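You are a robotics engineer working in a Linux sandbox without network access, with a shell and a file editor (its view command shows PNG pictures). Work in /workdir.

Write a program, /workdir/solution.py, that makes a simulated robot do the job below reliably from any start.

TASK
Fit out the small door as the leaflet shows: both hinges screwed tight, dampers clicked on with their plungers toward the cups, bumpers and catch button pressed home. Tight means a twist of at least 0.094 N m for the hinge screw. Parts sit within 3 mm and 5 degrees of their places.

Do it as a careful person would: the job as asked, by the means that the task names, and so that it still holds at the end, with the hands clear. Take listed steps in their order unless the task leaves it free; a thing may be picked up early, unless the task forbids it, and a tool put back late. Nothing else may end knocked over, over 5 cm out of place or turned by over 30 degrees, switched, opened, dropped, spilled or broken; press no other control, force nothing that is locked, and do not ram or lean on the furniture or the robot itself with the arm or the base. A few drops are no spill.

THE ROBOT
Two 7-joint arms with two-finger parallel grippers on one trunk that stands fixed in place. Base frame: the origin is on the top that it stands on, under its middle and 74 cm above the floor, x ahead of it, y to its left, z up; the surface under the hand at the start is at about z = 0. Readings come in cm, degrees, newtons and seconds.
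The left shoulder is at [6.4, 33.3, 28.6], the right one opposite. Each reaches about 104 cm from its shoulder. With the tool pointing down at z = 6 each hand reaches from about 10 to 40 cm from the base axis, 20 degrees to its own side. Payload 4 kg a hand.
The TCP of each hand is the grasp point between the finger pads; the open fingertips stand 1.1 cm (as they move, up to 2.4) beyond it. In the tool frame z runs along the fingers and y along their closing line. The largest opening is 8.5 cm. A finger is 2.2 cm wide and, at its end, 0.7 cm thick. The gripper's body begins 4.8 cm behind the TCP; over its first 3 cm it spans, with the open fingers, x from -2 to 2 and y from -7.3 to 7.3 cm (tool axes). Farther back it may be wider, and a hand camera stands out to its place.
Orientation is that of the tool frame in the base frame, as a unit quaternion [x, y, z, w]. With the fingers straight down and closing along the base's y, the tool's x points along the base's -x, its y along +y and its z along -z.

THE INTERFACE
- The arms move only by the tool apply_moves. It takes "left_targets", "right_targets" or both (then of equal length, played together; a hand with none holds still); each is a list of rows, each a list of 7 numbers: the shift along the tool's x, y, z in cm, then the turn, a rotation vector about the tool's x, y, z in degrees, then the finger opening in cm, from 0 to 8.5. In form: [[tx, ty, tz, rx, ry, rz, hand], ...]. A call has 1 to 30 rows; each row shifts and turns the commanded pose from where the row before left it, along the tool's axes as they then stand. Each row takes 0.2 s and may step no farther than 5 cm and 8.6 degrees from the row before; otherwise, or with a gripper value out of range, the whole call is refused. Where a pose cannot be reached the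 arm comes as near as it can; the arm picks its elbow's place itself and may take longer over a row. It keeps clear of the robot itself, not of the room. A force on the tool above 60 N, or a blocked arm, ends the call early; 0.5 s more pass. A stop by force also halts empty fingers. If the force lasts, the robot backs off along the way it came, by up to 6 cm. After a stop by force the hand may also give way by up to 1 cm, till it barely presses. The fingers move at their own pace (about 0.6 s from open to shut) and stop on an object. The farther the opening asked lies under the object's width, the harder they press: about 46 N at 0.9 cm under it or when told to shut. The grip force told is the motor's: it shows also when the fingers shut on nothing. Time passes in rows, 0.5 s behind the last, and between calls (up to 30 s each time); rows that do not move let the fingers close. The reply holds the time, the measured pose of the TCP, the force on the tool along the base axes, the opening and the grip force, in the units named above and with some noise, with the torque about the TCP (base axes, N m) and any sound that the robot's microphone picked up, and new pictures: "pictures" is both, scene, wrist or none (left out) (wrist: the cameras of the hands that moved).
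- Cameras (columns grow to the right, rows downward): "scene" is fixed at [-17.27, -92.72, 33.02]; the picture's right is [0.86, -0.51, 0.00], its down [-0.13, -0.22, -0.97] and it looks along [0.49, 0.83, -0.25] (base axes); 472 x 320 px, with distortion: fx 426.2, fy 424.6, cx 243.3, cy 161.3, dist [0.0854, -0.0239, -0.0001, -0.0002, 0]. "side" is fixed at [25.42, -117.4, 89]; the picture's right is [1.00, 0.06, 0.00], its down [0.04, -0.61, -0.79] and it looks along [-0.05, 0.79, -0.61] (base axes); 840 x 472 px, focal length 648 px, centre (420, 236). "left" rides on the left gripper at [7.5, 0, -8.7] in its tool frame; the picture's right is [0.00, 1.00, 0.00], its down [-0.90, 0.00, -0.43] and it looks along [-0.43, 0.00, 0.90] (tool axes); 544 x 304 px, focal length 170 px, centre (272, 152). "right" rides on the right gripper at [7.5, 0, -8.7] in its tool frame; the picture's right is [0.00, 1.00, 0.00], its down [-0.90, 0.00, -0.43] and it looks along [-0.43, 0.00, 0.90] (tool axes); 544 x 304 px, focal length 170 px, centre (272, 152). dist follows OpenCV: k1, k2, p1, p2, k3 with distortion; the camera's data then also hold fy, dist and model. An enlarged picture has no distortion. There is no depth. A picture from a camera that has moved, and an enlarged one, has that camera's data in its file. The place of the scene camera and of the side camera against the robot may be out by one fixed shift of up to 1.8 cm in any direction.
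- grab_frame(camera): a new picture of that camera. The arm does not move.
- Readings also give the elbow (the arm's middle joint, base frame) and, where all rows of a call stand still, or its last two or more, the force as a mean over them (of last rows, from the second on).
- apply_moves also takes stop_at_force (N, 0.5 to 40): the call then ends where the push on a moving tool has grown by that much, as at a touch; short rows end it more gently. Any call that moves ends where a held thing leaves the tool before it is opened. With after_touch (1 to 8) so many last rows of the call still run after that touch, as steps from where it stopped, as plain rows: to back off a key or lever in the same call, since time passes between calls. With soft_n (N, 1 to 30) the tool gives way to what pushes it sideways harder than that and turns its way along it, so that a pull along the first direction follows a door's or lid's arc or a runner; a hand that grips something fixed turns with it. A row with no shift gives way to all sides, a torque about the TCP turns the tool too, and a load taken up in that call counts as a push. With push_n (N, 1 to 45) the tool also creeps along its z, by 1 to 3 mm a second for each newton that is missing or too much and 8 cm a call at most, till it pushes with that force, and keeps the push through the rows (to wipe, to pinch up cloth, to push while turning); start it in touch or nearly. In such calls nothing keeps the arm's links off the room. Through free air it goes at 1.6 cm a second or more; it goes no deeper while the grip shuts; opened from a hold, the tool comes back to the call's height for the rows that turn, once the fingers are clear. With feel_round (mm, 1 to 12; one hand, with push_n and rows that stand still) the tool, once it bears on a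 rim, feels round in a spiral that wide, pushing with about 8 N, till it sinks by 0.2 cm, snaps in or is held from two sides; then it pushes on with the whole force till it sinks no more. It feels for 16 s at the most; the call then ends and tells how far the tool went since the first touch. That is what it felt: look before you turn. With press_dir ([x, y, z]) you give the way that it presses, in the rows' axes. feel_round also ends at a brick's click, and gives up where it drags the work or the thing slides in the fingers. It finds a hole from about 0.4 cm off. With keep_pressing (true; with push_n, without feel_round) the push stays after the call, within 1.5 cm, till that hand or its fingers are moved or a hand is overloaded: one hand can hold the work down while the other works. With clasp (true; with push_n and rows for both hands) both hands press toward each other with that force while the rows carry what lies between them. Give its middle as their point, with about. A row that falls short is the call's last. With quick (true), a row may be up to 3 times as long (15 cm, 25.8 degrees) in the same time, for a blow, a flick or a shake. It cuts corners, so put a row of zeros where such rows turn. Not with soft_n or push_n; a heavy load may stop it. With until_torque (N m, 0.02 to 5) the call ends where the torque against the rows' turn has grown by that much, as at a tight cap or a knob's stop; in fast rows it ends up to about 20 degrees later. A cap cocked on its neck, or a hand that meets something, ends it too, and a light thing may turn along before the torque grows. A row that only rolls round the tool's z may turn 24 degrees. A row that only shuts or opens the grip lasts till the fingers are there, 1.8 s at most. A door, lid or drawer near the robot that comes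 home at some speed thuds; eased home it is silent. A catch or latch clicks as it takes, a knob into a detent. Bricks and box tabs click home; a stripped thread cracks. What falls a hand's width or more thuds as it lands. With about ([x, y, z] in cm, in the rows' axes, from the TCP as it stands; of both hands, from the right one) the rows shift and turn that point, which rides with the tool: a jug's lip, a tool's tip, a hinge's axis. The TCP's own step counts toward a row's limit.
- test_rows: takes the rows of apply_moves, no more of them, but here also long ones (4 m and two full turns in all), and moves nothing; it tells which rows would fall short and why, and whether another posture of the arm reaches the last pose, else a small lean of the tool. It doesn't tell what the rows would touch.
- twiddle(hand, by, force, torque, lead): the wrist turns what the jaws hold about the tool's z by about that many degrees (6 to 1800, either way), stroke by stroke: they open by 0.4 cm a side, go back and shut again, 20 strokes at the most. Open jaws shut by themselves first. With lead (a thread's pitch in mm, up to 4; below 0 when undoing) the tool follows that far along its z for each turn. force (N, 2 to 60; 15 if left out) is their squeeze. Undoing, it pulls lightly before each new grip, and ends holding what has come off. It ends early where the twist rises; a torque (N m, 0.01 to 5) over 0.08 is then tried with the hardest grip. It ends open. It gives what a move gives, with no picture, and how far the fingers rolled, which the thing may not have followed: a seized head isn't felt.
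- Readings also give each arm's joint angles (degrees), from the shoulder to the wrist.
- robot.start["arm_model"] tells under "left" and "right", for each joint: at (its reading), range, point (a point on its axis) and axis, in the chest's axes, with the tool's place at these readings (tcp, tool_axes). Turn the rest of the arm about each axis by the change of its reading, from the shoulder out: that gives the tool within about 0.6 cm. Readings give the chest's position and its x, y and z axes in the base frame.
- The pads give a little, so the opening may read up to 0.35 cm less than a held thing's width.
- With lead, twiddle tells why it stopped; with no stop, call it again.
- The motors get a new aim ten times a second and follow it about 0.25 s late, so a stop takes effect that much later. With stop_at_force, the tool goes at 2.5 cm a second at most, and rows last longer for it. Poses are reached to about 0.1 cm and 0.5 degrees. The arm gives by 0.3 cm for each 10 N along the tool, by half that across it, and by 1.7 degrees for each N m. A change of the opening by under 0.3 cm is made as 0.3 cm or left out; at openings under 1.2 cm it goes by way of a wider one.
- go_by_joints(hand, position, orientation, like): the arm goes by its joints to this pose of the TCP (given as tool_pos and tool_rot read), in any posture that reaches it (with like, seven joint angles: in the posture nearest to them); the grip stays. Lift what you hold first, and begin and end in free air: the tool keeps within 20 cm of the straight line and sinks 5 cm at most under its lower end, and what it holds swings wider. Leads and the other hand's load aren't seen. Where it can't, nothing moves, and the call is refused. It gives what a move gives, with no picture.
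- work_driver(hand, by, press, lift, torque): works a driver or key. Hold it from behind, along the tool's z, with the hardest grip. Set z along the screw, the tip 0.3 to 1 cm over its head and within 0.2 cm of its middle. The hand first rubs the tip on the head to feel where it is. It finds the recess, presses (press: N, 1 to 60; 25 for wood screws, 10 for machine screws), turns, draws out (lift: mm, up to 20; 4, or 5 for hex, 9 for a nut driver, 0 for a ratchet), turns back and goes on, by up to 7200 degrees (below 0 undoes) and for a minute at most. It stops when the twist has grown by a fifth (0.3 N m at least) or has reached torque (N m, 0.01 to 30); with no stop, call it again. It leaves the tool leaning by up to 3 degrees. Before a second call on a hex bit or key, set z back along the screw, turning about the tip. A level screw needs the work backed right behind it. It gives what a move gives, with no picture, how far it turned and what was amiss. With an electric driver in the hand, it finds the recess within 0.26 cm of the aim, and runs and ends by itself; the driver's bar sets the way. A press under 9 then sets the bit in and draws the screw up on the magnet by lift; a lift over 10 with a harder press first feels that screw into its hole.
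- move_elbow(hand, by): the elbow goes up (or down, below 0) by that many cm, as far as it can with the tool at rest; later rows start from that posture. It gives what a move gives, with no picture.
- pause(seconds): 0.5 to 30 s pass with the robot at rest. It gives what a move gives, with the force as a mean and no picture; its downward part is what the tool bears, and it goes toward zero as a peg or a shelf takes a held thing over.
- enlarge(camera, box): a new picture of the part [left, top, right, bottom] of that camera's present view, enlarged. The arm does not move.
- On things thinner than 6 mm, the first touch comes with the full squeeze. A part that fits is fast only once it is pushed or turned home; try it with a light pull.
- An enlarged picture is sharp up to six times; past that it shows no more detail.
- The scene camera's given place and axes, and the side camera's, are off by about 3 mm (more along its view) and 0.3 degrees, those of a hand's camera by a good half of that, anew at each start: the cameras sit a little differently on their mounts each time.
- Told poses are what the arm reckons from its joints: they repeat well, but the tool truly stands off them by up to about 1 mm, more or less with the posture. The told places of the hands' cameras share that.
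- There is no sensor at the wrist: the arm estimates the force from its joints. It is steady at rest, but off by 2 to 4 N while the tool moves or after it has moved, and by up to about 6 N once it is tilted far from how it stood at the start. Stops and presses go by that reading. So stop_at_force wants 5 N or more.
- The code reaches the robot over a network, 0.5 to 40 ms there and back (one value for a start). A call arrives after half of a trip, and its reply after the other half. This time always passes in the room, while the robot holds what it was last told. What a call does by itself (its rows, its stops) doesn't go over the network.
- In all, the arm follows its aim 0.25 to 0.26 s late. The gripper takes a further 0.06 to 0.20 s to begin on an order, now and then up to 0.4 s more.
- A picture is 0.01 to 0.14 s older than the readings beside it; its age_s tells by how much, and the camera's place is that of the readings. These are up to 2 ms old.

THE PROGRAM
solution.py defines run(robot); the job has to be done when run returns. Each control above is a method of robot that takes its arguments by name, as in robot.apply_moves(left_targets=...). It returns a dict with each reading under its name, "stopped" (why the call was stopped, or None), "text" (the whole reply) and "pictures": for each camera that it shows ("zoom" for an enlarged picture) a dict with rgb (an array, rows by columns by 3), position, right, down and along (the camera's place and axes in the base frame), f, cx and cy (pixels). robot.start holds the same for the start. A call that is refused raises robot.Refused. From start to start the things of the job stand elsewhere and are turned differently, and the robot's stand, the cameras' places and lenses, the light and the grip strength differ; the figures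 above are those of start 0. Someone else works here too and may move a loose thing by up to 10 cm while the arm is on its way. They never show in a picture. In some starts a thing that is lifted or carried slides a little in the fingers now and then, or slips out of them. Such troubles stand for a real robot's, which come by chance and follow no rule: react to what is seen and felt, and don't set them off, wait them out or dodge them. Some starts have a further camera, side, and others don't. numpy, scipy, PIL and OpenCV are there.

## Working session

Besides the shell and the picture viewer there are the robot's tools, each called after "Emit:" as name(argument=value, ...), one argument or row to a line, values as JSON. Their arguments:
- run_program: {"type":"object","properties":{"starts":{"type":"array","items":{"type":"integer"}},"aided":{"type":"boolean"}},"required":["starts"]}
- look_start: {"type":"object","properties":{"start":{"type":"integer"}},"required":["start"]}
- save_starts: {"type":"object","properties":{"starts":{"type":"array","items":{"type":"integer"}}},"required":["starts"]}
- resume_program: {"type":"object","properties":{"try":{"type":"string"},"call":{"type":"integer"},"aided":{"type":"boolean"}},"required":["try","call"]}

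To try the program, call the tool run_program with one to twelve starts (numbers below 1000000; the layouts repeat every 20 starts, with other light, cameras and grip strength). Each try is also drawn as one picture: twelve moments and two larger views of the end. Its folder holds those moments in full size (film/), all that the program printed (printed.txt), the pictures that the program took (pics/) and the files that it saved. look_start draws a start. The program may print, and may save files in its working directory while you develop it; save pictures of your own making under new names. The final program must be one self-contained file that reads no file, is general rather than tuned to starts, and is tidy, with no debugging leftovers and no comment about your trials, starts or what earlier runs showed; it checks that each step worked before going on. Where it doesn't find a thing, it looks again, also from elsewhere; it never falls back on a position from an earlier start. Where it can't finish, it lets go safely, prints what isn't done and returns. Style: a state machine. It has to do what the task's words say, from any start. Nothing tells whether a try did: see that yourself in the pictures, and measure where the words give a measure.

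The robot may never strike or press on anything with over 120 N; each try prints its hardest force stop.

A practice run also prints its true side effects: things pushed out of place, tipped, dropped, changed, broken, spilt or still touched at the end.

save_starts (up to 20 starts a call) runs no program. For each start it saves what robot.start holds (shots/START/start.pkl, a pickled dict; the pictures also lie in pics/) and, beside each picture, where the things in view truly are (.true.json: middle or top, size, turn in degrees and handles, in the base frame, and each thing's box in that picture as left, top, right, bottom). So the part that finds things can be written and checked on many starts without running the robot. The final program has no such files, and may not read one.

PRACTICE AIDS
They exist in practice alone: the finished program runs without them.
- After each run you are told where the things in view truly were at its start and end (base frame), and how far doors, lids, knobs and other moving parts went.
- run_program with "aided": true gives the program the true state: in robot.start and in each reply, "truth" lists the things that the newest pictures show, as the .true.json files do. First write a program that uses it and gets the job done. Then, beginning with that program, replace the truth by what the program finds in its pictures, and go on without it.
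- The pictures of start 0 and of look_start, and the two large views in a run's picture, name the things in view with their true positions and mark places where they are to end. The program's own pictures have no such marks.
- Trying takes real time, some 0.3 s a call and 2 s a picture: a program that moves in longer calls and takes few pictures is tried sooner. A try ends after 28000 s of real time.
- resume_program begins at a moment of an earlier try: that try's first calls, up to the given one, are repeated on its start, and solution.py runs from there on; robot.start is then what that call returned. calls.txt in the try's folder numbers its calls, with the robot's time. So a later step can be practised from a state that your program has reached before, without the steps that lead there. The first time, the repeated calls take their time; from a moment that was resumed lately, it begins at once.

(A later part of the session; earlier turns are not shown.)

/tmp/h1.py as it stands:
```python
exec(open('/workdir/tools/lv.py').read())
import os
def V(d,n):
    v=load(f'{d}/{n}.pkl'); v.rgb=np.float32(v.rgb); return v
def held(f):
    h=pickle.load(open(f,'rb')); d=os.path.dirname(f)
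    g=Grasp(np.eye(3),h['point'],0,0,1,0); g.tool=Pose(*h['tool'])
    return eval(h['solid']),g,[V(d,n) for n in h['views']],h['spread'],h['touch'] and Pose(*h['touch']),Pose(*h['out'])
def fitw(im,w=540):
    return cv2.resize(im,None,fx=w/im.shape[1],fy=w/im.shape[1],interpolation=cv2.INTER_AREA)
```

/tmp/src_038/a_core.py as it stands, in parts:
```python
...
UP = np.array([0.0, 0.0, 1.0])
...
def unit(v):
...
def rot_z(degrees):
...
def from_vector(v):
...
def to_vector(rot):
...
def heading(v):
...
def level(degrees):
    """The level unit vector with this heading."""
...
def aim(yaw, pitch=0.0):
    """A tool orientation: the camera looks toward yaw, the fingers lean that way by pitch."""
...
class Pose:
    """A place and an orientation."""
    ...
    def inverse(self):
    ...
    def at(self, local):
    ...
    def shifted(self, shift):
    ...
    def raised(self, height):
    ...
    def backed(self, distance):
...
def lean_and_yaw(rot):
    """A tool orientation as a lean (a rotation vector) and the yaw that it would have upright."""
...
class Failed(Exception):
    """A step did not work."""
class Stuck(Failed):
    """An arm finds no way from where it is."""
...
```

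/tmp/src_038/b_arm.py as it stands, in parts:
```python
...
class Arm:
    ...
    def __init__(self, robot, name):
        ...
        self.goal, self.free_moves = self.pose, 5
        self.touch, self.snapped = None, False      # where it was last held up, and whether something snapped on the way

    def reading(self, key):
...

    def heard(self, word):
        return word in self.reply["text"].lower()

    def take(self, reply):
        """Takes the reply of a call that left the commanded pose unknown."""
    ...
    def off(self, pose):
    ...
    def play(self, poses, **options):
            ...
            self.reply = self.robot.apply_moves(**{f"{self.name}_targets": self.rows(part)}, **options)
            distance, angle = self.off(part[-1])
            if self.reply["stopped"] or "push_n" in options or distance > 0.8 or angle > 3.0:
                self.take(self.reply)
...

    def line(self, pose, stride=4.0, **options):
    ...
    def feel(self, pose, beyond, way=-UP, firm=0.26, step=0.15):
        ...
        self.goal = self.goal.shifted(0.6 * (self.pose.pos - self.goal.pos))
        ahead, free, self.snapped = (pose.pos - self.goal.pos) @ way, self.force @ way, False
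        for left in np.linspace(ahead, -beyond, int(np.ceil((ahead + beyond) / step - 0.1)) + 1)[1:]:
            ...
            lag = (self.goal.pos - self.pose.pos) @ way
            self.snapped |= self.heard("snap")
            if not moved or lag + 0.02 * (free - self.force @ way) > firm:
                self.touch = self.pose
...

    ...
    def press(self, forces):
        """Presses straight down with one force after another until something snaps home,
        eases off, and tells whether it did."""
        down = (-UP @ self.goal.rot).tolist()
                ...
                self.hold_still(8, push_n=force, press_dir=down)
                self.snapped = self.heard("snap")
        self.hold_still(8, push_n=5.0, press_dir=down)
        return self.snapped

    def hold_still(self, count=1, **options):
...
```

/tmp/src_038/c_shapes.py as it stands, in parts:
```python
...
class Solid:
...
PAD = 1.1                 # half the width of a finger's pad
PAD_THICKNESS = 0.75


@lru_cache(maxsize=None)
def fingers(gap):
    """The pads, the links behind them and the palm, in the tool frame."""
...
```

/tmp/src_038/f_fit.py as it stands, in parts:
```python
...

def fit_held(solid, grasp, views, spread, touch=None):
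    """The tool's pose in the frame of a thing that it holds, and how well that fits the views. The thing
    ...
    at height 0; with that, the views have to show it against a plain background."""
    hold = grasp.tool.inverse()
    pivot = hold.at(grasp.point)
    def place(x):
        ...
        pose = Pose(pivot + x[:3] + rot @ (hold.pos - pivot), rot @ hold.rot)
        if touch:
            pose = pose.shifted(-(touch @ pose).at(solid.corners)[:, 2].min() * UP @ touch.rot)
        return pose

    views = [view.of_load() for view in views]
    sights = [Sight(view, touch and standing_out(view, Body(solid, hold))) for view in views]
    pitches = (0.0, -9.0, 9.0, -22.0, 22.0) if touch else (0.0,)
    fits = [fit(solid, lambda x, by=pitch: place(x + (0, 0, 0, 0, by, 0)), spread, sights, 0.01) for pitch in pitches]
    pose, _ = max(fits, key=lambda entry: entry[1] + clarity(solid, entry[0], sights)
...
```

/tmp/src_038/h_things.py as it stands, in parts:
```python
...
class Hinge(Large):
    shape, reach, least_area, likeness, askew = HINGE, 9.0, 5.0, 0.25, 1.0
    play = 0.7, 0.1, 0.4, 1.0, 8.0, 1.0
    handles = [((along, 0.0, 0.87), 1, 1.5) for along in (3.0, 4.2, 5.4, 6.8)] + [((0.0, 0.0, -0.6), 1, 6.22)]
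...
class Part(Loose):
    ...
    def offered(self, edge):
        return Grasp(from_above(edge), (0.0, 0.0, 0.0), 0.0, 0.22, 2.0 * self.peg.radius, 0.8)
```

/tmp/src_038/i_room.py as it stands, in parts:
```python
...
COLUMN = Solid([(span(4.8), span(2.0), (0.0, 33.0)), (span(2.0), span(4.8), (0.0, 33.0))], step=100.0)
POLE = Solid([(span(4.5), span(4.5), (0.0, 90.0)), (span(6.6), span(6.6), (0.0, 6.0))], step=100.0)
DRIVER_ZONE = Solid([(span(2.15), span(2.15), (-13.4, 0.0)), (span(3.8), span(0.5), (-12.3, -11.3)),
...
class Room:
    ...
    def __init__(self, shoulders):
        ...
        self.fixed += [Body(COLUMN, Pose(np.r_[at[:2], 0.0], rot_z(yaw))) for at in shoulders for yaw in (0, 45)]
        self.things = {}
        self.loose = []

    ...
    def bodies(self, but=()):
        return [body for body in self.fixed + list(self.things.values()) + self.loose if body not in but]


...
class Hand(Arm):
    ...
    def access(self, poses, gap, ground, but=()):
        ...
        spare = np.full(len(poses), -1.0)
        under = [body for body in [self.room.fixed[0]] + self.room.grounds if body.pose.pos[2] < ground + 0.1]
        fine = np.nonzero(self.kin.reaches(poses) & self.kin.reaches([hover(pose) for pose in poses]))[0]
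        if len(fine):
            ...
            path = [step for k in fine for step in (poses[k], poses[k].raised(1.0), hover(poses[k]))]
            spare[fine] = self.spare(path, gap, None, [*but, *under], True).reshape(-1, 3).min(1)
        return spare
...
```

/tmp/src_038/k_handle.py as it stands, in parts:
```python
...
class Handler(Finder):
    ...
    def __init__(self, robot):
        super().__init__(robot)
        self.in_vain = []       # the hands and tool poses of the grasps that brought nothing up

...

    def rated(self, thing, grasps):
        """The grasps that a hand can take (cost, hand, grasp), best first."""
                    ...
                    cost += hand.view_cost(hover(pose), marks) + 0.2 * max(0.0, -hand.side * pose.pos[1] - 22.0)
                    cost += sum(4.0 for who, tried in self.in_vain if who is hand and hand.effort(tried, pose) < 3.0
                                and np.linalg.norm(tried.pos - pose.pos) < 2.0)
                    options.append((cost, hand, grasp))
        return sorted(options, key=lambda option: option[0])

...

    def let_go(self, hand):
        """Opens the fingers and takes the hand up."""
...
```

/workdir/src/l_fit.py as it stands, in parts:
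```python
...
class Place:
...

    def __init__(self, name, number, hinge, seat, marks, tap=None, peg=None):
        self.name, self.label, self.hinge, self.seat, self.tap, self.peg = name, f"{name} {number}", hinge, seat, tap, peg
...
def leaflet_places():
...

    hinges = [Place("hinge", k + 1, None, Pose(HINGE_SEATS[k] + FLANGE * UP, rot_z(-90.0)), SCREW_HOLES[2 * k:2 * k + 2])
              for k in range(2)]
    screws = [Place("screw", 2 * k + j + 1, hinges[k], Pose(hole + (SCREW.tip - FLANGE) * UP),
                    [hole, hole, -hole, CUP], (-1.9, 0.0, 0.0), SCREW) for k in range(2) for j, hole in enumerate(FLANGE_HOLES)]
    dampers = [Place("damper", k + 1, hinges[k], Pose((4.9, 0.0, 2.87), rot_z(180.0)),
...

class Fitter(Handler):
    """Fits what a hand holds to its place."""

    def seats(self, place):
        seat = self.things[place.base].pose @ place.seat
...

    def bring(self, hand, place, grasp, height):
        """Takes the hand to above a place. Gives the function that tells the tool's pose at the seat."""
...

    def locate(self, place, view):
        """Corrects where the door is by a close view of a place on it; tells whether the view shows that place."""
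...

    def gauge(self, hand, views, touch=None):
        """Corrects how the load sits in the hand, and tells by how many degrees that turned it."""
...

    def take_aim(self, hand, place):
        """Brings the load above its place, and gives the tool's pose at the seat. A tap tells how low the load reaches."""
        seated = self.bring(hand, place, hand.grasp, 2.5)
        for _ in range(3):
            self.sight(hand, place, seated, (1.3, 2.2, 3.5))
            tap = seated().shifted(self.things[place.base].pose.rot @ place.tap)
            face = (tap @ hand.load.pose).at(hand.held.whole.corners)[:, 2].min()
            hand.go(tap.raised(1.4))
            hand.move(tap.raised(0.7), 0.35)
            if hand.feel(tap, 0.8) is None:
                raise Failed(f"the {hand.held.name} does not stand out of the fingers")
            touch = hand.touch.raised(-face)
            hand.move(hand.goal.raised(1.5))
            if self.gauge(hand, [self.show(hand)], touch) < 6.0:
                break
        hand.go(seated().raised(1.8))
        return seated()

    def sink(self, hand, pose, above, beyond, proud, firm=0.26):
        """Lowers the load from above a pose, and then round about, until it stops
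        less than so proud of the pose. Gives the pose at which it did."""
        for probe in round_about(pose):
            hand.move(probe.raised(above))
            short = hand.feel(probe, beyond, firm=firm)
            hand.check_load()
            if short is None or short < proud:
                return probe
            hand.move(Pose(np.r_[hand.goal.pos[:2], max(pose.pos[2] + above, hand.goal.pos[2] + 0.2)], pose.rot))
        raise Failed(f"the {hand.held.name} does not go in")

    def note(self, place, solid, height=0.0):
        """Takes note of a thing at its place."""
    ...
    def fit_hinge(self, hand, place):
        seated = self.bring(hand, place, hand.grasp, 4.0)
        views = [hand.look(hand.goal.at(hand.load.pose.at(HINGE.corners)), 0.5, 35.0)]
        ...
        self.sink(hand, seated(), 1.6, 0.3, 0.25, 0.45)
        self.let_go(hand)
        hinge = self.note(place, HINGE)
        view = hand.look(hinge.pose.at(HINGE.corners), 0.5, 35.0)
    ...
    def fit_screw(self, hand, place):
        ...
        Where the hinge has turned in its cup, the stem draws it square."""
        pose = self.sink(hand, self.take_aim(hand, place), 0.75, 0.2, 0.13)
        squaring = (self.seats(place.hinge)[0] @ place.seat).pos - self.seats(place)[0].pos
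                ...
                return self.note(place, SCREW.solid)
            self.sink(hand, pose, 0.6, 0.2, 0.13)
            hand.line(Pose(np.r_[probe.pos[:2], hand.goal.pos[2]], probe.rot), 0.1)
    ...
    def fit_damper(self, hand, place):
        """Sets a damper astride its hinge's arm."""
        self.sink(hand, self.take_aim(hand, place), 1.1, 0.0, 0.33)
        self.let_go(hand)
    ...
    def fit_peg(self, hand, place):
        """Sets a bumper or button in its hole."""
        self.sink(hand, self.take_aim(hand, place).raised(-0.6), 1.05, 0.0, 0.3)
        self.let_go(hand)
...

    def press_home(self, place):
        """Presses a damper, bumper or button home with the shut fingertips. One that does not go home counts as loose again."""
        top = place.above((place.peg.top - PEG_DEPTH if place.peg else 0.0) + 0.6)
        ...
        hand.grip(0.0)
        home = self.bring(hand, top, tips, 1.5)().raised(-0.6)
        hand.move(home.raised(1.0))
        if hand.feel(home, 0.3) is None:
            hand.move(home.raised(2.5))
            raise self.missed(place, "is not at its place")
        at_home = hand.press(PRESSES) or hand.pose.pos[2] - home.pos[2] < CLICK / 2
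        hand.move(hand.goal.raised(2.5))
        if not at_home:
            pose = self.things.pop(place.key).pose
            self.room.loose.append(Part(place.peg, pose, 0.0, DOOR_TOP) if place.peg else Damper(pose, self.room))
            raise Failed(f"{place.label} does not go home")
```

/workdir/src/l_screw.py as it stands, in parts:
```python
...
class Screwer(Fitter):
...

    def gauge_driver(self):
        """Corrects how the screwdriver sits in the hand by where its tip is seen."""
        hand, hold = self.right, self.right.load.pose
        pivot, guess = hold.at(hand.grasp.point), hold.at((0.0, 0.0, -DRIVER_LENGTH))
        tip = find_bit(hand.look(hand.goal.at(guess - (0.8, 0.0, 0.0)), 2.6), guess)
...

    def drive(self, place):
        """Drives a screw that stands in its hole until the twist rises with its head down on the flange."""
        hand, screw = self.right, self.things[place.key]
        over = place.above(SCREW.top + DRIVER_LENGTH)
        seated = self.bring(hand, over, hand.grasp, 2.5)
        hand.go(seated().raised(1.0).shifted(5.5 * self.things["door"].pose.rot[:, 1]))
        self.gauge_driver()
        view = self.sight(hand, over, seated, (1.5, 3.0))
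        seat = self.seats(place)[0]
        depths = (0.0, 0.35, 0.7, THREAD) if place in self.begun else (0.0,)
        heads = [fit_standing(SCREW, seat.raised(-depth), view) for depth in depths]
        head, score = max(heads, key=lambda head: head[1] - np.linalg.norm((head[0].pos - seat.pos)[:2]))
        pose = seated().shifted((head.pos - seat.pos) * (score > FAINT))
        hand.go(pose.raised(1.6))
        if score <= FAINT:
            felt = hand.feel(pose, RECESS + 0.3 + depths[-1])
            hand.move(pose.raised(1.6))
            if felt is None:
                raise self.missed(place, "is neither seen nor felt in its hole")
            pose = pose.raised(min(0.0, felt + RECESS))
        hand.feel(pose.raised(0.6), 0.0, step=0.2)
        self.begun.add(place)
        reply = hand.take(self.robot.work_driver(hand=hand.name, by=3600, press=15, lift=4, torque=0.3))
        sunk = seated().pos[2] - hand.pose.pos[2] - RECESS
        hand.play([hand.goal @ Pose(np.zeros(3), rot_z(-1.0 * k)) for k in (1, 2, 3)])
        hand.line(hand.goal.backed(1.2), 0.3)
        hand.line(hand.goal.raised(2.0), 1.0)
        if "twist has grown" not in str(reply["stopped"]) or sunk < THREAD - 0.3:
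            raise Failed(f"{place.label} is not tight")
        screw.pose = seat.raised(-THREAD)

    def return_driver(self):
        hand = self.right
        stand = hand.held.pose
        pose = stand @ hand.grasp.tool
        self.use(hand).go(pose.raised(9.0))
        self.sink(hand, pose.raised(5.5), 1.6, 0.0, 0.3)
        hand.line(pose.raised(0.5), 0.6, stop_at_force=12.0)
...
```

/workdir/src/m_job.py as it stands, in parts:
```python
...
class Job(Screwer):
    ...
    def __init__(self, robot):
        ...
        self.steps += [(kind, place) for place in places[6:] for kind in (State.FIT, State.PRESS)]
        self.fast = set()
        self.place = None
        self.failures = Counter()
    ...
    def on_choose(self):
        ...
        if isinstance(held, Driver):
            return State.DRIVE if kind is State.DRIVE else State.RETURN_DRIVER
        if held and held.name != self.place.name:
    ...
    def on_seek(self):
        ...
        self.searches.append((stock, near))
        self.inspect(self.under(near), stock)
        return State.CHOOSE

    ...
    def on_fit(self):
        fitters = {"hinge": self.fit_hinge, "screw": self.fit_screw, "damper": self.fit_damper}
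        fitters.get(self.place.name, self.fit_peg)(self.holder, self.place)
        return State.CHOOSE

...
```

```bash
cd /workdir; cat > /tmp/ed1.py <<'E'
exec(open('/workdir/tools/ed.py').read())
# deeper pass-over grasp
sub('h_things.py','''0.0, 0.22, 2.0 * self.peg.radius, 0.8)''','''0.0, self.peg.tip - 0.9, 2.0 * self.peg.radius, 0.8)''')
sub('h_things.py','play = 0.7, 0.1, 0.4, 1.0, 8.0, 1.0','play = 0.7, 0.1, 0.01, 1.0, 8.0, 1.0')
# the zone that the robot keeps its hands out of
sub('i_room.py','''POLE = Solid(''','''COLUMN_ZONE = Solid([(span(a * radius), span(b * radius), zs) for radius, zs in ((5.2, (0.0, 3.0)), (6.3, (3.0, 33.0)))
                     for a, b in ((1.0, 0.41), (0.41, 1.0))], step=100.0)       # the robot lets no hand in there
POLE = Solid(''')
sub('i_room.py','''        self.things = {}
''','''        self.zones = [Body(COLUMN_ZONE, column.pose) for column in self.fixed[2:]]
        self.things = {}
''')
sub('i_room.py','''        return [body for body in self.fixed + list(self.things.values()) + self.loose if body not in but]
''','''        return [body for body in self.fixed[:2] + self.zones + list(self.things.values()) + self.loose if body not in but]

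    def up_to(self, height):
        """The table and the grounds that are no higher than some height."""
        return [body for body in self.fixed[:1] + self.grounds if body.pose.pos[2] < height + 0.1]
''')
sub('i_room.py','''        under = [body for body in [self.room.fixed[0]] + self.room.grounds if body.pose.pos[2] < ground + 0.1]
''','')
sub('i_room.py','[*but, *under], True)','[*but, *self.room.up_to(ground)], True)')
# snaps
sub('b_arm.py','''        self.touch, self.snapped = None, False      # where it was last held up, and whether something snapped on the way
''','''        self.touch = None       # where it was last held up
        self.snapped = False    # whether it has snapped something home
''')
sub('b_arm.py','''    def heard(self, word):
        return word in self.reply["text"].lower()

''','')
sub('b_arm.py','''            distance, angle = self.off(part[-1])
''','''            self.snapped |= "snap" in self.reply["text"].lower()
            distance, angle = self.off(part[-1])
''')
sub('b_arm.py','''ahead, free, self.snapped = (pose.pos - self.goal.pos) @ way, self.force @ way, False''','''ahead, free = (pose.pos - self.goal.pos) @ way, self.force @ way''')
sub('b_arm.py','''            self.snapped |= self.heard("snap")
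''','')
sub('b_arm.py','''                self.snapped = self.heard("snap")
''','')
sub('b_arm.py','''        """Presses straight down with one force after another until something snaps home,
        eases off, and tells whether it did."""''','''        """Presses straight down with one force after another until something snaps home, and eases off."""''')
sub('b_arm.py','''        self.hold_still(8, push_n=5.0, press_dir=down)
        return self.snapped
''','''        self.hold_still(8, push_n=5.0, press_dir=down)
''')
# places
sub('l_fit.py','''SCREW_HOLES[2 * k:2 * k + 2])
              for k in range(2)]''','''
                    SCREW_HOLES[2 * k:2 * k + 2], (0.0, 5.0, 1.13)) for k in range(2)]''')
sub('l_fit.py','rot_z(-90.0)), \n','rot_z(-90.0)),\n')
sub('l_fit.py','seat, marks, tap=None, peg=None','seat, marks, tap, peg=None')
sub('l_fit.py','(-1.9, 0.0, 0.0), SCREW)','(-3.5, 0.0, 0.0), SCREW)')
sub('l_fit.py','''class Fitter(Handler):
    """Fits what a hand holds to its place."""

''','''def side_to_side(pose):
    """A tool pose, and others to either side of it along the closing line."""
    return [pose.shifted(reach * level(heading(pose.rot[:, 1]))) for reach in (0.0, 0.12, -0.12, 0.24, -0.24, 0.36, -0.36,
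                                                                               0.06, -0.06, 0.18, -0.18)]


class Fitter(Handler):
    """Fits what a hand holds to its place."""

    def __init__(self, robot):
        super().__init__(robot)
        self.fast = set()       # the labels of the places where the thing is screwed tight or snapped home

''')
cut('l_fit.py','    def bring(','    def locate(','''    def bring(self, hand, place, grasp, step):
        """Takes the hand to a step off a place, in the axes of its base. Gives the function that tells the tool's pose at the seat."""
        base = self.things[place.base]
        for _, pose in self.seatings(self.use(hand), grasp, self.seats(place), DOOR_TOP)[:8]:
            if hand.travel(pose.shifted(base.pose.rot @ step)):
                hand.check_load()
                seat = base.pose.inverse() @ pose @ grasp.tool.inverse()
                return lambda: base.pose @ seat @ grasp.tool
        raise Stuck(f"the {hand.name} hand can't get to the place of {place.label}")

    def tap(self, hand, place, seated):
        """Feels for the face beside a place. Gives a tool pose at which the load's lowest point is at height 0."""
        pose = seated().shifted(self.things[place.base].pose.rot @ place.tap)
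        face = (pose @ hand.load.pose).at(hand.held.whole.corners)[:, 2].min()
        hand.go(pose.raised(1.8))
        hand.line(pose.raised(0.7), 0.3, stop_at_force=8.0)
        if hand.feel(pose, 0.8) is None:
            raise Failed(f"the {hand.held.name} does not stand out of the fingers")
        touch = hand.touch.raised(-face)
        hand.move(hand.goal.raised(1.5))
        return touch

''')
cut('l_fit.py','    def gauge(','    def note(','''    def take_aim(self, hand, place):
        """Brings the load above its place, finds how it sits in the hand, and gives the tool's pose at the seat."""
        seated = self.bring(hand, place, hand.grasp, place.tap + 2.5 * UP)
        for _ in range(3):
            self.sight(hand, place, seated, (2.5, 4.0, 6.0) if place.name == "hinge" else (1.3, 2.2, 3.5))
            touch = self.tap(hand, place, seated)
            tool, score = fit_held(hand.held.whole, hand.grasp, self.show(hand), hand.held.play, touch)
            if score < (FAINT if place.peg else CLEAR):
                raise Failed(f"the {hand.held.name} does not sit in the hand as it should")
            turned = np.linalg.norm(to_vector(tool.rot.T @ hand.grasp.tool.rot))
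            hand.grasp.tool = tool
            if turned < 6.0:
                break
        hand.go(seated().raised(2.6 if place.name == "hinge" else 1.8))
        return seated()

    def sink(self, hand, probes, above, beyond, proud, firm=0.26):
        """Lowers the load from above one pose after another, until it snaps home
        or stops less than so proud of the pose. Gives the pose at which it did."""
        hand.snapped = False
        for probe in probes:
            hand.move(probe.raised(above))
            short = hand.feel(probe, beyond, firm=firm)
            hand.check_load()
            if short is None or short < proud or hand.snapped:
                return probe
            hand.move(hand.goal.raised(max(probe.pos[2] + above - hand.goal.pos[2], 0.2)))
        raise Failed(f"the {hand.held.name} does not go in")

''')
cut('l_fit.py','''        seated = self.bring(hand, place, hand.grasp, 4.0)''','''        self.let_go(hand)
        hinge =''','''        self.sink(hand, round_about(self.take_aim(hand, place)), 1.6, 0.3, 0.6, 0.45)
''')
sub('l_fit.py','pose = self.sink(hand, self.take_aim(hand, place), 0.75','pose = self.sink(hand, round_about(self.take_aim(hand, place)), 0.75')
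sub('l_fit.py','self.sink(hand, pose, 0.6, 0.2, 0.13)','self.sink(hand, round_about(pose), 0.6, 0.2, 0.13)')
sub('l_fit.py','self.sink(hand, self.take_aim(hand, place), 1.1','self.sink(hand, side_to_side(self.take_aim(hand, place)), 1.1')
sub('l_fit.py','self.sink(hand, self.take_aim(hand, place).raised(-0.6), 1.05','self.sink(hand, round_about(self.take_aim(hand, place).raised(-0.6)), 1.05')
sub('l_fit.py','''    def press_home(''','''    def dropped_in(self, place):
        """Looks whether a small part that was lost stands in the hole of a place, and takes note of it if so."""
        height = 0.0 if place.hinge else CLICK - PEG_DEPTH
        view = self.closer(self.seats(place)[0].pos, 21.0, 5.0, 25.0)
        if view and place.hinge:
            self.locate(place, view)
        there = view and fit_standing(place.peg, self.seats(place)[0].raised(height), view)[1] > 2.0 * FAINT
        return there and self.note(place, place.peg.solid, height)

    def press_home(''')
sub('l_fit.py','self.bring(hand, top, tips, 1.5)()','self.bring(hand, top, tips, 1.5 * UP)()')
sub('l_fit.py','''        hand.move(home.raised(1.0))
''','''        hand.move(home.raised(1.0))
        hand.snapped = False
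''')
sub('l_fit.py','''        at_home = hand.press(PRESSES) or hand.pose.pos[2] - home.pos[2] < CLICK / 2
''','''        hand.press(PRESSES)
''')
sub('l_fit.py','if not at_home:','if not hand.snapped:')
sub('l_fit.py','does not go home")','does not snap home")')
sub('l_fit.py','One that does not go home counts','One that does not snap counts')
cut('f_fit.py','def fit_held(','    hold = grasp','''def fit_held(solid, grasp, view, spread, touch):
    """The tool's pose in the frame of a thing that it holds against a plain background, and how well that fits the view.
    The thing may have shifted and turned between the pads. Touch is a tool pose at which its lowest point is at height 0."""
''')
sub('f_fit.py','''        if touch:
            pose = pose.shifted(-(touch @ pose).at(solid.corners)[:, 2].min() * UP @ touch.rot)
        return pose

    views = [view.of_load() for view in views]
    sights = [Sight(view, touch and standing_out(view, Body(solid, hold))) for view in views]
    pitches = (0.0, -9.0, 9.0, -22.0, 22.0) if touch else (0.0,)
''','''        return pose.shifted(-(touch @ pose).at(solid.corners)[:, 2].min() * UP @ touch.rot)

    view = view.of_load()
    sights, pitches = [Sight(view, standing_out(view, Body(solid, hold)))], (0.0, -9.0, 9.0, -22.0, 22.0)
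''')
# the driver
cut('l_screw.py','    def gauge_driver(','        pivot, guess','''    def tap_driver(self, place, seated):
        """Corrects how far the screwdriver hangs out of the hand, and tells how far it has slid down."""
        hand = self.right
        touch = self.tap(hand, place, seated)
        slid = (touch @ hand.load.pose).at((0.0, 0.0, -DRIVER_LENGTH))[2]
        hand.grasp.tool = hand.grasp.tool.raised(slid)
        return slid

    def gauge_driver(self):
        """Corrects how the screwdriver leans in the hand by where its tip is seen."""
        hand, hold = self.right, self.right.load.pose
''')
cut('l_screw.py','    def drive(','    def return_driver(','''    def drive(self, place):
        """Drives a screw that stands in its hole until the twist rises with its head down on the flange."""
        hand, screw = self.right, self.things[place.key]
        over = place.above(SCREW.top + DRIVER_LENGTH)
        over.tap = (-5.5, 0.0, -SCREW.length)
        seated = self.bring(hand, over, hand.grasp, over.tap + 4.0 * UP)
        self.tap_driver(over, seated)
        hand.move(hand.goal.raised(1.2), 1.2)
        self.gauge_driver()
        view = self.sight(hand, over, seated, (1.5, 3.0))
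        seat = self.seats(place)[0]
        depths = (0.0, 0.35, 0.7, THREAD) if place in self.begun else (0.0,)
        heads = [fit_standing(SCREW, seat.raised(-depth), view) for depth in depths]
        head, score = max(heads, key=lambda head: head[1] - np.linalg.norm((head[0].pos - seat.pos)[:2]))
        pose = seated().shifted((head.pos - seat.pos) * (1.0, 1.0, 0.0) * (score > FAINT))
        hand.go(pose.raised(1.6))
        felt = hand.feel(pose, RECESS + 0.3 + depths[-1] if score <= FAINT or place in self.begun else -0.6, step=0.2)
        if felt is not None:
            pose = pose.raised(felt + 0.15)
        hand.move(pose.raised(0.6))
        if felt is None and (score <= FAINT or place in self.begun):
            raise self.missed(place, "is not to be felt in its hole")
        self.begun.add(place)
        reply = hand.take(self.robot.work_driver(hand=hand.name, by=3600, press=15, lift=4, torque=0.3))
        sunk = seated().pos[2] - hand.pose.pos[2] - RECESS
        hand.play([hand.goal @ Pose(np.zeros(3), rot_z(-1.0 * k)) for k in (1, 2, 3)])
        hand.line(hand.goal.backed(1.2), 0.3)
        hand.line(hand.goal.raised(2.0), 1.0)
        if sunk < THREAD - 0.3:
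            sunk += self.tap_driver(over, seated)
        if "twist has grown" not in str(reply["stopped"]) or sunk < THREAD - 0.3:
            raise Failed(f"{place.label} is not tight")
        screw.pose = seat.raised(-THREAD)

''')
sub('l_screw.py','self.sink(hand, pose.raised(5.5), 1.6','self.sink(hand, round_about(pose.raised(5.5)), 1.6')
sub('m_job.py','''        self.fast = set()
''','')
sub('m_job.py','''        fitters.get(self.place.name, self.fit_peg)(self.holder, self.place)
''','''        hand = self.holder
        fitters.get(self.place.name, self.fit_peg)(hand, self.place)
        if hand.snapped and (State.PRESS, self.place) in self.steps:
            self.fast.add(self.place.label)
''')
sub('m_job.py','''        self.inspect(self.under(near), stock)
''','''        at_hole = self.place.peg and self.place.name == thing.name and self.place.key not in self.things
        if not (at_hole and np.linalg.norm((self.seats(self.place)[0].pos - near)[:2]) < 2.5 and self.dropped_in(self.place)):
            self.inspect(self.under(near), stock)
''')
sub('m_job.py','''            return State.DRIVE if kind is State.DRIVE else State.RETURN_DRIVER''','''            held_well = self.holder.grasp.tool.pos[2] < -0.8
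            return State.DRIVE if kind is State.DRIVE and held_well else State.RETURN_DRIVER''')
E
python3 /tmp/ed1.py; grep -n "def raised" -A3 src/a_core.py; grep -n "fit_held\|heard(" src/*.py tools/*.py | grep -v "^tools/e[0-9]"; cat tools/ed.py; sed -n '1,50p' src/c_shapes.py
```

```text
103:    def raised(self, height):
104-        return self.shifted(height * UP)
105-
106-    def backed(self, distance):
src/f_fit.py:133:def fit_held(solid, grasp, view, spread, touch):
src/l_fit.py:144:            tool, score = fit_held(hand.held.whole, hand.grasp, self.show(hand), hand.held.play, touch)
tools/dbg.py:114:_fh = fit_held
tools/dbg.py:115:def fit_held(solid, grasp, views, spread, touch=None):
tools/off.py:15:fit_held=_fh
def sub(f,a,b,n=1):
    f='/workdir/src/'+f; s=open(f).read(); assert s.count(a)>=1,(f,a); assert n!=1 or s.count(a)==1,('ambiguous',f,a); open(f,'w').write(s.replace(a,b))
def cut(f,a,b,new):
    f='/workdir/src/'+f; s=open(f).read(); i=s.index(a); j=s.index(b,i+1) if b else len(s); open(f,'w').write(s[:i]+new+s[j:])


# ----------------------------------------------------------------------------- shapes

def corners(xs, ys, zs):
    return np.array([[x, y, z] for x in xs for y in ys for z in zs], float)


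def ring(x, y, z, radius, count):
    """Points round a level circle, and its directions there."""
    angles = np.arange(count) * 2.0 * np.pi / count
    cos, sin, zero = np.cos(angles), np.sin(angles), np.zeros(count)
    return np.column_stack([x + radius * cos, y + radius * sin, z + zero]), np.column_stack([-sin, cos, zero])


def stretch(a, b, step):
    """Points along a straight edge, and its direction there."""
    count = max(1, round(np.linalg.norm(b - a) / step))
    return a + np.outer((np.arange(count) + 0.5) / count, b - a), np.tile(unit(b - a), (count, 1))


class Solid:
    """A shape made of boxes (xs, ys, zs) and round pieces (x, y, z, radius, higher z, radius),
    with circles (x, y, z, radius) marked on it. Its edges are sampled a step apart; those within
    the box called seams do not show."""

    def __init__(self, boxes=(), rounds=(), circles=(), step=0.15, seams=((0.0, 0.0),) * 3):
        self.rounds, self.step = rounds, step
        self.blocks = [corners(*box) for box in boxes]
        edges = [stretch(block[i], block[i | bit], step)
                 for block in self.blocks for i in range(8) for bit in (1, 2, 4) if not i & bit]
        circles = set(circles)
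        for x, y, z0, r0, z1, r1 in rounds:
            self.blocks.append(np.vstack([ring(x, y, z0, r0, 16)[0], ring(x, y, z1, r1, 16)[0]]))
            circles |= {(x, y, z0, r0), (x, y, z1, r1)}
        edges += [ring(*circle, max(10, int(6.3 * circle[3] / step))) for circle in sorted(circles)]
        points, tangents = (np.vstack(column) for column in zip(*edges))
        shown = np.any(np.abs(points - np.mean(seams, axis=1)) >= np.ptp(seams, axis=1) / 2, axis=1)
        self.points, self.tangents = points[shown], tangents[shown]
        faces = [np.unique(ConvexHull(block).equations.round(6), axis=0) for block in self.blocks]
        self.first_faces = np.cumsum([0] + [len(f) for f in faces[:-1]])
        self.normals, self.offsets = np.vstack(faces)[:, :3], -np.vstack(faces)[:, 3] - 0.005
        self.corners = np.vstack(self.blocks)
        self.middles = np.array([(block.max(0) + block.min(0)) / 2 for block in self.blocks])
        self.halves = np.array([np.ptp(block, axis=0) / 2 for block in self.blocks])

    def entry(self, eye, points):
        """The share of the way from an eye to each point at which the shape is met; inf if never."""
        toward = (points - eye) @ self.normals.T + 1e-12
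        share = (self.offsets - self.normals @ eye) / toward
```

```bash
cd /workdir; cat > /tmp/ed2.py <<'E'
exec(open('/workdir/tools/ed.py').read())
sub('k_handle.py','''                    cost += sum(4.0 for who, tried in self.in_vain if who is hand and hand.effort(tried, pose) < 3.0
                                and np.linalg.norm(tried.pos - pose.pos) < 2.0)
                    options.append((cost, hand, grasp))
''','''                    options.append((cost + self.doubt(hand, pose), hand, grasp))
''')
sub('k_handle.py','''    def rated(self''','''    def doubt(self, hand, pose):
        """The cost of a tool pose for the tries near it that came to nothing."""
        return sum(1.0 + 4.0 * (who is hand and hand.effort(tried, pose) < 3.0)
                   for who, tried in self.in_vain if np.linalg.norm(tried.pos - pose.pos) < 2.5)

    def rated(self''')
sub('k_handle.py','the grasps that brought nothing up','the tries that came to nothing')
sub('k_handle.py','''    def let_go(self''','''    def escapes(self, thing):
        """The straight shifts (cost, shift) that would bring a thing more into the open, best first."""
        others = boxes_of(self.room.bodies([thing, *self.room.up_to(thing.ground)]))

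        def beside(shift):
            return gaps(boxes_of([Body(thing.solid, thing.pose.shifted(shift))]), others, 2.0).min()

        def openness(shift):
            above = thing.middle + shift + np.outer((3.0, 8.0), UP)
            return beside(shift) + np.minimum(gaps(limbs(above, above + 0.1, 0.1), others, 6.0), (4.0, 6.0)).sum()

        least, now = min(beside(0.0), 0.0) - 0.15, openness(0.0)
        shifts = [length * level(way) for way in range(0, 360, 15) for length in (2.5, 4.0, 6.0)]
        shifts = [shift for shift in shifts if all(beside(share * shift) > least for share in np.linspace(0.1, 1.0, 8))
                  and ground_at(thing.middle + shift + 2.0 * unit(shift), self.room.grounds) >= thing.ground]
        options = [(now - openness(shift), shift) for shift in shifts]
        return sorted((option for option in options if option[0] < -0.7), key=lambda option: option[0] + 0.3 * np.linalg.norm(option[1]))

    def nudges(self, thing):
        """The ways (cost, hand, tool pose, shift) to push a thing more into the open with the shut fingertips, best first."""
        outline, options = thing.pose.at(thing.solid.corners), []
        leans = [np.zeros(3)] + [angle * level(way) for angle in (15.0, 30.0, 45.0) for way in range(0, 360, 45)]
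        for gain, shift in self.escapes(thing):
            way, side, starts = unit(shift), unit(np.cross(UP, shift)), []
            for quarter, lean in product(range(0, 360, 90), leans):
                rot = rot_z(heading(way)) @ from_vector(lean) @ aim(quarter)
                tips = SHUT_TIPS @ rot.T
                low = tips[tips[:, 2] - tips[:, 2].min() < outline[:, 2].max() - thing.ground - 0.4]
                back = (outline @ way).min() - 0.3 - (low @ way).max()
                starts += [(0.03 * np.linalg.norm(lean) + abs(aside), Pose(
                    back * way + ((thing.middle - low.mean(0)) @ side + aside) * side + (thing.ground + 0.2 - low[:, 2].min()) * UP, rot))
                    for aside in (0.0, -0.6, 0.6)]
            for hand in self.hands:
                spares = hand.access([start for _, start in starts], 0.0, thing.ground)
                fine = [(cost + 0.5 * gain + 16.0 * max(0.0, 0.2 - spare) + self.doubt(hand, start), start)
                        for (cost, start), spare in zip(starts, spares) if spare > 0.0]
                for cost, start in sorted(fine, key=lambda option: option[0])[:40]:
                    path = [start.shifted(share * shift) for share in np.linspace(0.2, 1.0, 5)]
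                    if hand.access(path, 0.0, thing.ground, [thing]).min() > 0.0:
                        options.append((cost, hand, start, shift))
                        break
            if len(options) > 5:
                break
        return sorted(options, key=lambda option: option[0])

    def nudge(self, thing, hand, start, shift):
        """Pushes a thing along the ground with the shut fingertips."""
        self.in_vain.append((hand, start))
        self.use(hand).grip(0.0)
        hand.go(hover(start))
        hand.move(start.raised(1.0))
        if (hand.feel(start, 0.0) or 0.0) > 0.3:
            raise Failed(f"the fingers can't get down behind the {thing.name}")
        self.room.forget(thing)
        hand.line(hand.goal.shifted(shift), 0.3, stop_at_force=8.0)
        hand.line(hand.goal.shifted(-0.3 * unit(shift)))
        hand.move(hover(hand.goal))

    def let_go(self''')
sub('c_shapes.py','''@lru_cache(maxsize=None)
def fingers''','''@lru_cache(maxsize=None)
def fingers''')
sub('c_shapes.py','''PAD_THICKNESS = 0.75
''','''PAD_THICKNESS = 0.75
SHUT_TIPS = corners(span(PAD), span(PAD_THICKNESS), fingertip(0.0) - np.arange(0.0, 1.6, 0.25))
''')
E
python3 /tmp/ed2.py; cat > /tmp/mc.py <<'E'
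exec(open('/workdir/tools/off.py').read())
import time
rng=np.random.default_rng(int(sys.argv[1])); N=int(sys.argv[2])
runs=sys.argv[3:]
for run in runs:
    j=restore(None,sorted(glob.glob(R(run)+"/ck_*.pkl"))[0]); j.room.zones=[Body(COLUMN_ZONE,c.pose) for c in j.room.fixed[2:]]; j.in_vain=[]
    j.things['driver']=Driver(j.things['driver'].pose)
    places=leaflet_places(); j.room.loose[:]=[]
    for p in places[:2]: j.note(p,HINGE)
    for p in places[6:8]: j.note(p,DAMPER)
    board=j.things['screw board'].pose; stats=Counter()
    for k in range(N):
        while True:
            peg=(SCREW,SCREW,BUMPER,BUTTON)[rng.integers(4)]; tilt=peg.rests[rng.integers(len(peg.rests))] if peg is not SCREW else 80.0
            pt=np.r_[board.pos[:2]+rng.uniform(-18,18,2),0]
            if pt[0]<6: continue
            pt[2]=ground_at(pt,j.room.grounds)
            th=Part(peg,peg.lying(pt,tilt,rng.uniform(0,360)),tilt,pt[2])
            g=gaps(boxes_of([th]),boxes_of([b for b in j.room.fixed+list(j.things.values()) if b not in j.room.up_to(pt[2])]),3).min()
            if 0.05<g<1.5: break
        j.room.loose[:]=[th]; place={SCREW:places[2],BUMPER:places[8],BUTTON:places[10]}[peg]
        t=time.process_time(); hist=[]
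        for it in range(3):
            w=next(j.ways_to_take(th,j.seats(place)),(99,))
            hist.append(f'{w[0]:.0f}')
            if w[0]<17: break
            n=j.nudges(th)
            if not n: hist.append('NO-NUDGE'); break
            hist.append(f'n{n[0][0]:.1f}/{np.linalg.norm(n[0][3]):.0f}'); th.pose=th.pose.shifted(n[0][3])
        key='easy' if len(hist)==1 else 'nudged' if w[0]<17 else 'hard' if w[0]<99 else 'FAIL'
        stats[key]+=1
        if key!='easy': print(run,key,peg.name,tilt,pt,f'gap {g:.1f}',hist,f'{time.process_time()-t:.0f}s',flush=True)
    print(run,stats,flush=True)
E
(timeout 550 python3 /tmp/mc.py 1 25 038_start91 038_start103 > /tmp/mc1.txt 2>&1 &); timeout 550 python3 /tmp/mc.py 2 25 038_start86 038_start102; sleep 5; cat /tmp/mc1.txt
```

```text
038_start86 hard screw 80.0 [ 35.92 -34.09   0.  ] gap 0.2 ['18', 'NO-NUDGE'] 5s
038_start86 FAIL screw 80.0 [ 15.27 -13.7    0.  ] gap 1.4 ['99', 'NO-NUDGE'] 12s
038_start86 hard bumper 67.0 [ 37.85 -27.61   0.  ] gap 0.7 ['18', 'NO-NUDGE'] 6s
038_start86 hard screw 80.0 [  8.24 -40.22   0.  ] gap 0.9 ['23', 'NO-NUDGE'] 5s
038_start86 hard catch button 90.0 [ 11.1  -36.36   0.  ] gap 0.3 ['21', 'NO-NUDGE'] 5s
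038_start86 nudged catch button 52.0 [ 37.46 -41.31   0.  ] gap 0.2 ['18', 'n-0.6/6', '13'] 8s
038_start86 hard screw 80.0 [ 10.35 -39.47   0.  ] gap 1.3 ['18', 'NO-NUDGE'] 4s
038_start86 FAIL catch button 90.0 [ 15.88 -11.71   0.  ] gap 0.2 ['99', 'NO-NUDGE'] 11s
038_start86 hard catch button 52.0 [ 37.63 -29.09   0.  ] gap 0.1 ['20', 'NO-NUDGE'] 6s
038_start86 Counter({'easy': 16, 'hard': 6, 'FAIL': 2, 'nudged': 1})
038_start102 hard catch button 90.0 [ 10.08 -28.49   0.  ] gap 0.4 ['19', 'NO-NUDGE'] 6s
038_start102 FAIL screw 80.0 [ 38.48 -26.88   0.  ] gap 0.1 ['99', 'NO-NUDGE'] 6s
038_start102 FAIL bumper 67.0 [ 11.13 -36.47   0.  ] gap 0.7 ['99', 'NO-NUDGE'] 4s
038_start102 FAIL catch button 180.0 [ 11.77 -30.49   0.  ] gap 0.2 ['99', 'NO-NUDGE'] 5s
038_start102 hard catch button 90.0 [ 12.06 -35.46   0.  ] gap 0.4 ['24', 'NO-NUDGE'] 5s
038_start102 FAIL screw 80.0 [ 11.35 -37.     0.  ] gap 0.8 ['99', 'NO-NUDGE'] 4s
038_start102 Counter({'easy': 19, 'FAIL': 4, 'hard': 2})
038_start91 hard bumper 90.0 [ 17.3  -11.75   0.  ] gap 1.1 ['19', 'NO-NUDGE'] 11s
038_start91 hard screw 80.0 [ 30.36 -32.68   0.  ] gap 0.3 ['22', 'NO-NUDGE'] 3s
038_start91 FAIL screw 80.0 [  8.62 -27.26   0.  ] gap 0.8 ['99', 'NO-NUDGE'] 7s
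038_start91 FAIL screw 80.0 [ 12.43 -36.11   0.  ] gap 1.0 ['99', 'NO-NUDGE'] 4s
038_start91 hard bumper 90.0 [ 29.73 -22.2    0.  ] gap 0.4 ['20', 'NO-NUDGE'] 5s
038_start91 FAIL screw 80.0 [ 12.68 -35.43   0.  ] gap 1.2 ['99', 'NO-NUDGE'] 4s
038_start91 FAIL screw 80.0 [ 16.88 -10.08   0.  ] gap 1.4 ['99', 'NO-NUDGE'] 12s
038_start91 hard screw 80.0 [ 14.31 -32.63   0.  ] gap 0.8 ['28', 'NO-NUDGE'] 2s
038_start91 FAIL screw 80.0 [ 19.49 -13.53   0.  ] gap 0.1 ['99', 'NO-NUDGE'] 6s
038_start91 Counter({'easy': 16, 'FAIL': 5, 'hard': 4})
038_start103 hard bumper 180.0 [  8.83 -39.53   0.  ] gap 1.3 ['19', 'NO-NUDGE'] 5s
038_start103 FAIL screw 80.0 [  9.02 -39.42   0.  ] gap 1.3 ['99', 'NO-NUDGE'] 4s
038_start103 nudged screw 80.0 [ 19.36 -36.28   0.  ] gap 0.8 ['17', 'n-0.8/4', '12'] 2s
038_start103 hard bumper 180.0 [ 39.14 -32.13   0.  ] gap 0.4 ['17', 'NO-NUDGE'] 6s
038_start103 Counter({'easy': 21, 'hard': 2, 'FAIL': 1, 'nudged': 1})
```

```bash
cd /workdir; cat > /tmp/mc2.py <<'E'
exec(open('/workdir/tools/off.py').read())
def setup(run):
    j=restore(None,sorted(glob.glob(R(run)+"/ck_*.pkl"))[0]); j.room.zones=[Body(COLUMN_ZONE,c.pose) for c in j.room.fixed[2:]]; j.in_vain=[]
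    j.things['driver']=Driver(j.things['driver'].pose)
    places=leaflet_places(); j.room.loose[:]=[]
    for p in places[:2]: j.note(p,HINGE)
    for p in places[6:8]: j.note(p,DAMPER)
    return j,places
def plan_pic(j,th,ns=(),c=None):
    im=np.full((420,420,3),255,np.uint8); c=th.middle if c is None else c
    px=lambda P:np.int32(np.c_[210-(P[:,1]-c[1])*20,210-(P[:,0]-c[0])*20])
    for b in j.room.bodies()[1:]:
        for blk in b.blocks: cv2.polylines(im,[cv2.convexHull(px(blk))],True,(0,0,255) if b is th else (0,0,0) if blk[:,2].max()>6 else (150,150,150),1)
    for g,s in j.escapes(th): cv2.line(im,(210,210),tuple(map(int,px((th.middle+s)[None])[0])),(0,200,0),1)
    for cost,h,st,s in ns[:1]:
        for blk in Body(fingers(0.0),st).blocks[:4]: cv2.polylines(im,[cv2.convexHull(px(blk))],True,(255,0,0),1)
        cv2.line(im,(210,210),tuple(map(int,px((th.middle+s)[None])[0])),(255,0,0),2)
    return im
if __name__=='__main__':
    ims=[]
    for run,peg,tilt,pt,yaw in (('038_start91',SCREW,80.,(12.74,-32.34,0),75+180),('038_start86',BUTTON,180.,(28.68,-15.86,0),0),('038_start103',SCREW,80.,(9.02,-39.42,0),0),('038_start91',SCREW,80.,(19.49,-13.53,0),0),
        ('038_start86',SCREW,80.,(15.27,-13.7,0),0),('038_start102',SCREW,80.,(38.48,-26.88,0),90),('038_start91',SCREW,80.,(30.36,-32.68,0),90),('038_start102',BUMPER,67.,(11.13,-36.47,0),0)):
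        j,places=setup(run); th=Part(peg,peg.lying(np.array(pt),tilt,yaw),tilt,0.0); j.room.loose[:]=[th]
        ns=j.nudges(th); print(run,pt,len(j.escapes(th)),[(round(n[0],1),n[1].name,lean_and_yaw(n[2].rot)[0].round()) for n in ns[:2]], round(next(j.ways_to_take(th,j.seats(places[2])),(99,))[0]))
        ims.append(plan_pic(j,th,ns))
    cv2.imwrite('/workdir/view/a.png',np.vstack([np.hstack(ims[:4]),np.hstack(ims[4:])]))
E
python3 /tmp/mc2.py
```

```text
038_start91 (12.74, -32.34, 0) 23 [] 26
038_start86 (28.68, -15.86, 0) 16 [] 14
038_start103 (9.02, -39.42, 0) 42 [] 99
038_start91 (19.49, -13.53, 0) 29 [] 99
038_start86 (15.27, -13.7, 0) 40 [] 99
038_start102 (38.48, -26.88, 0) 35 [] 99
038_start91 (30.36, -32.68, 0) 24 [] 99
038_start102 (11.13, -36.47, 0) 38 [] 99
```

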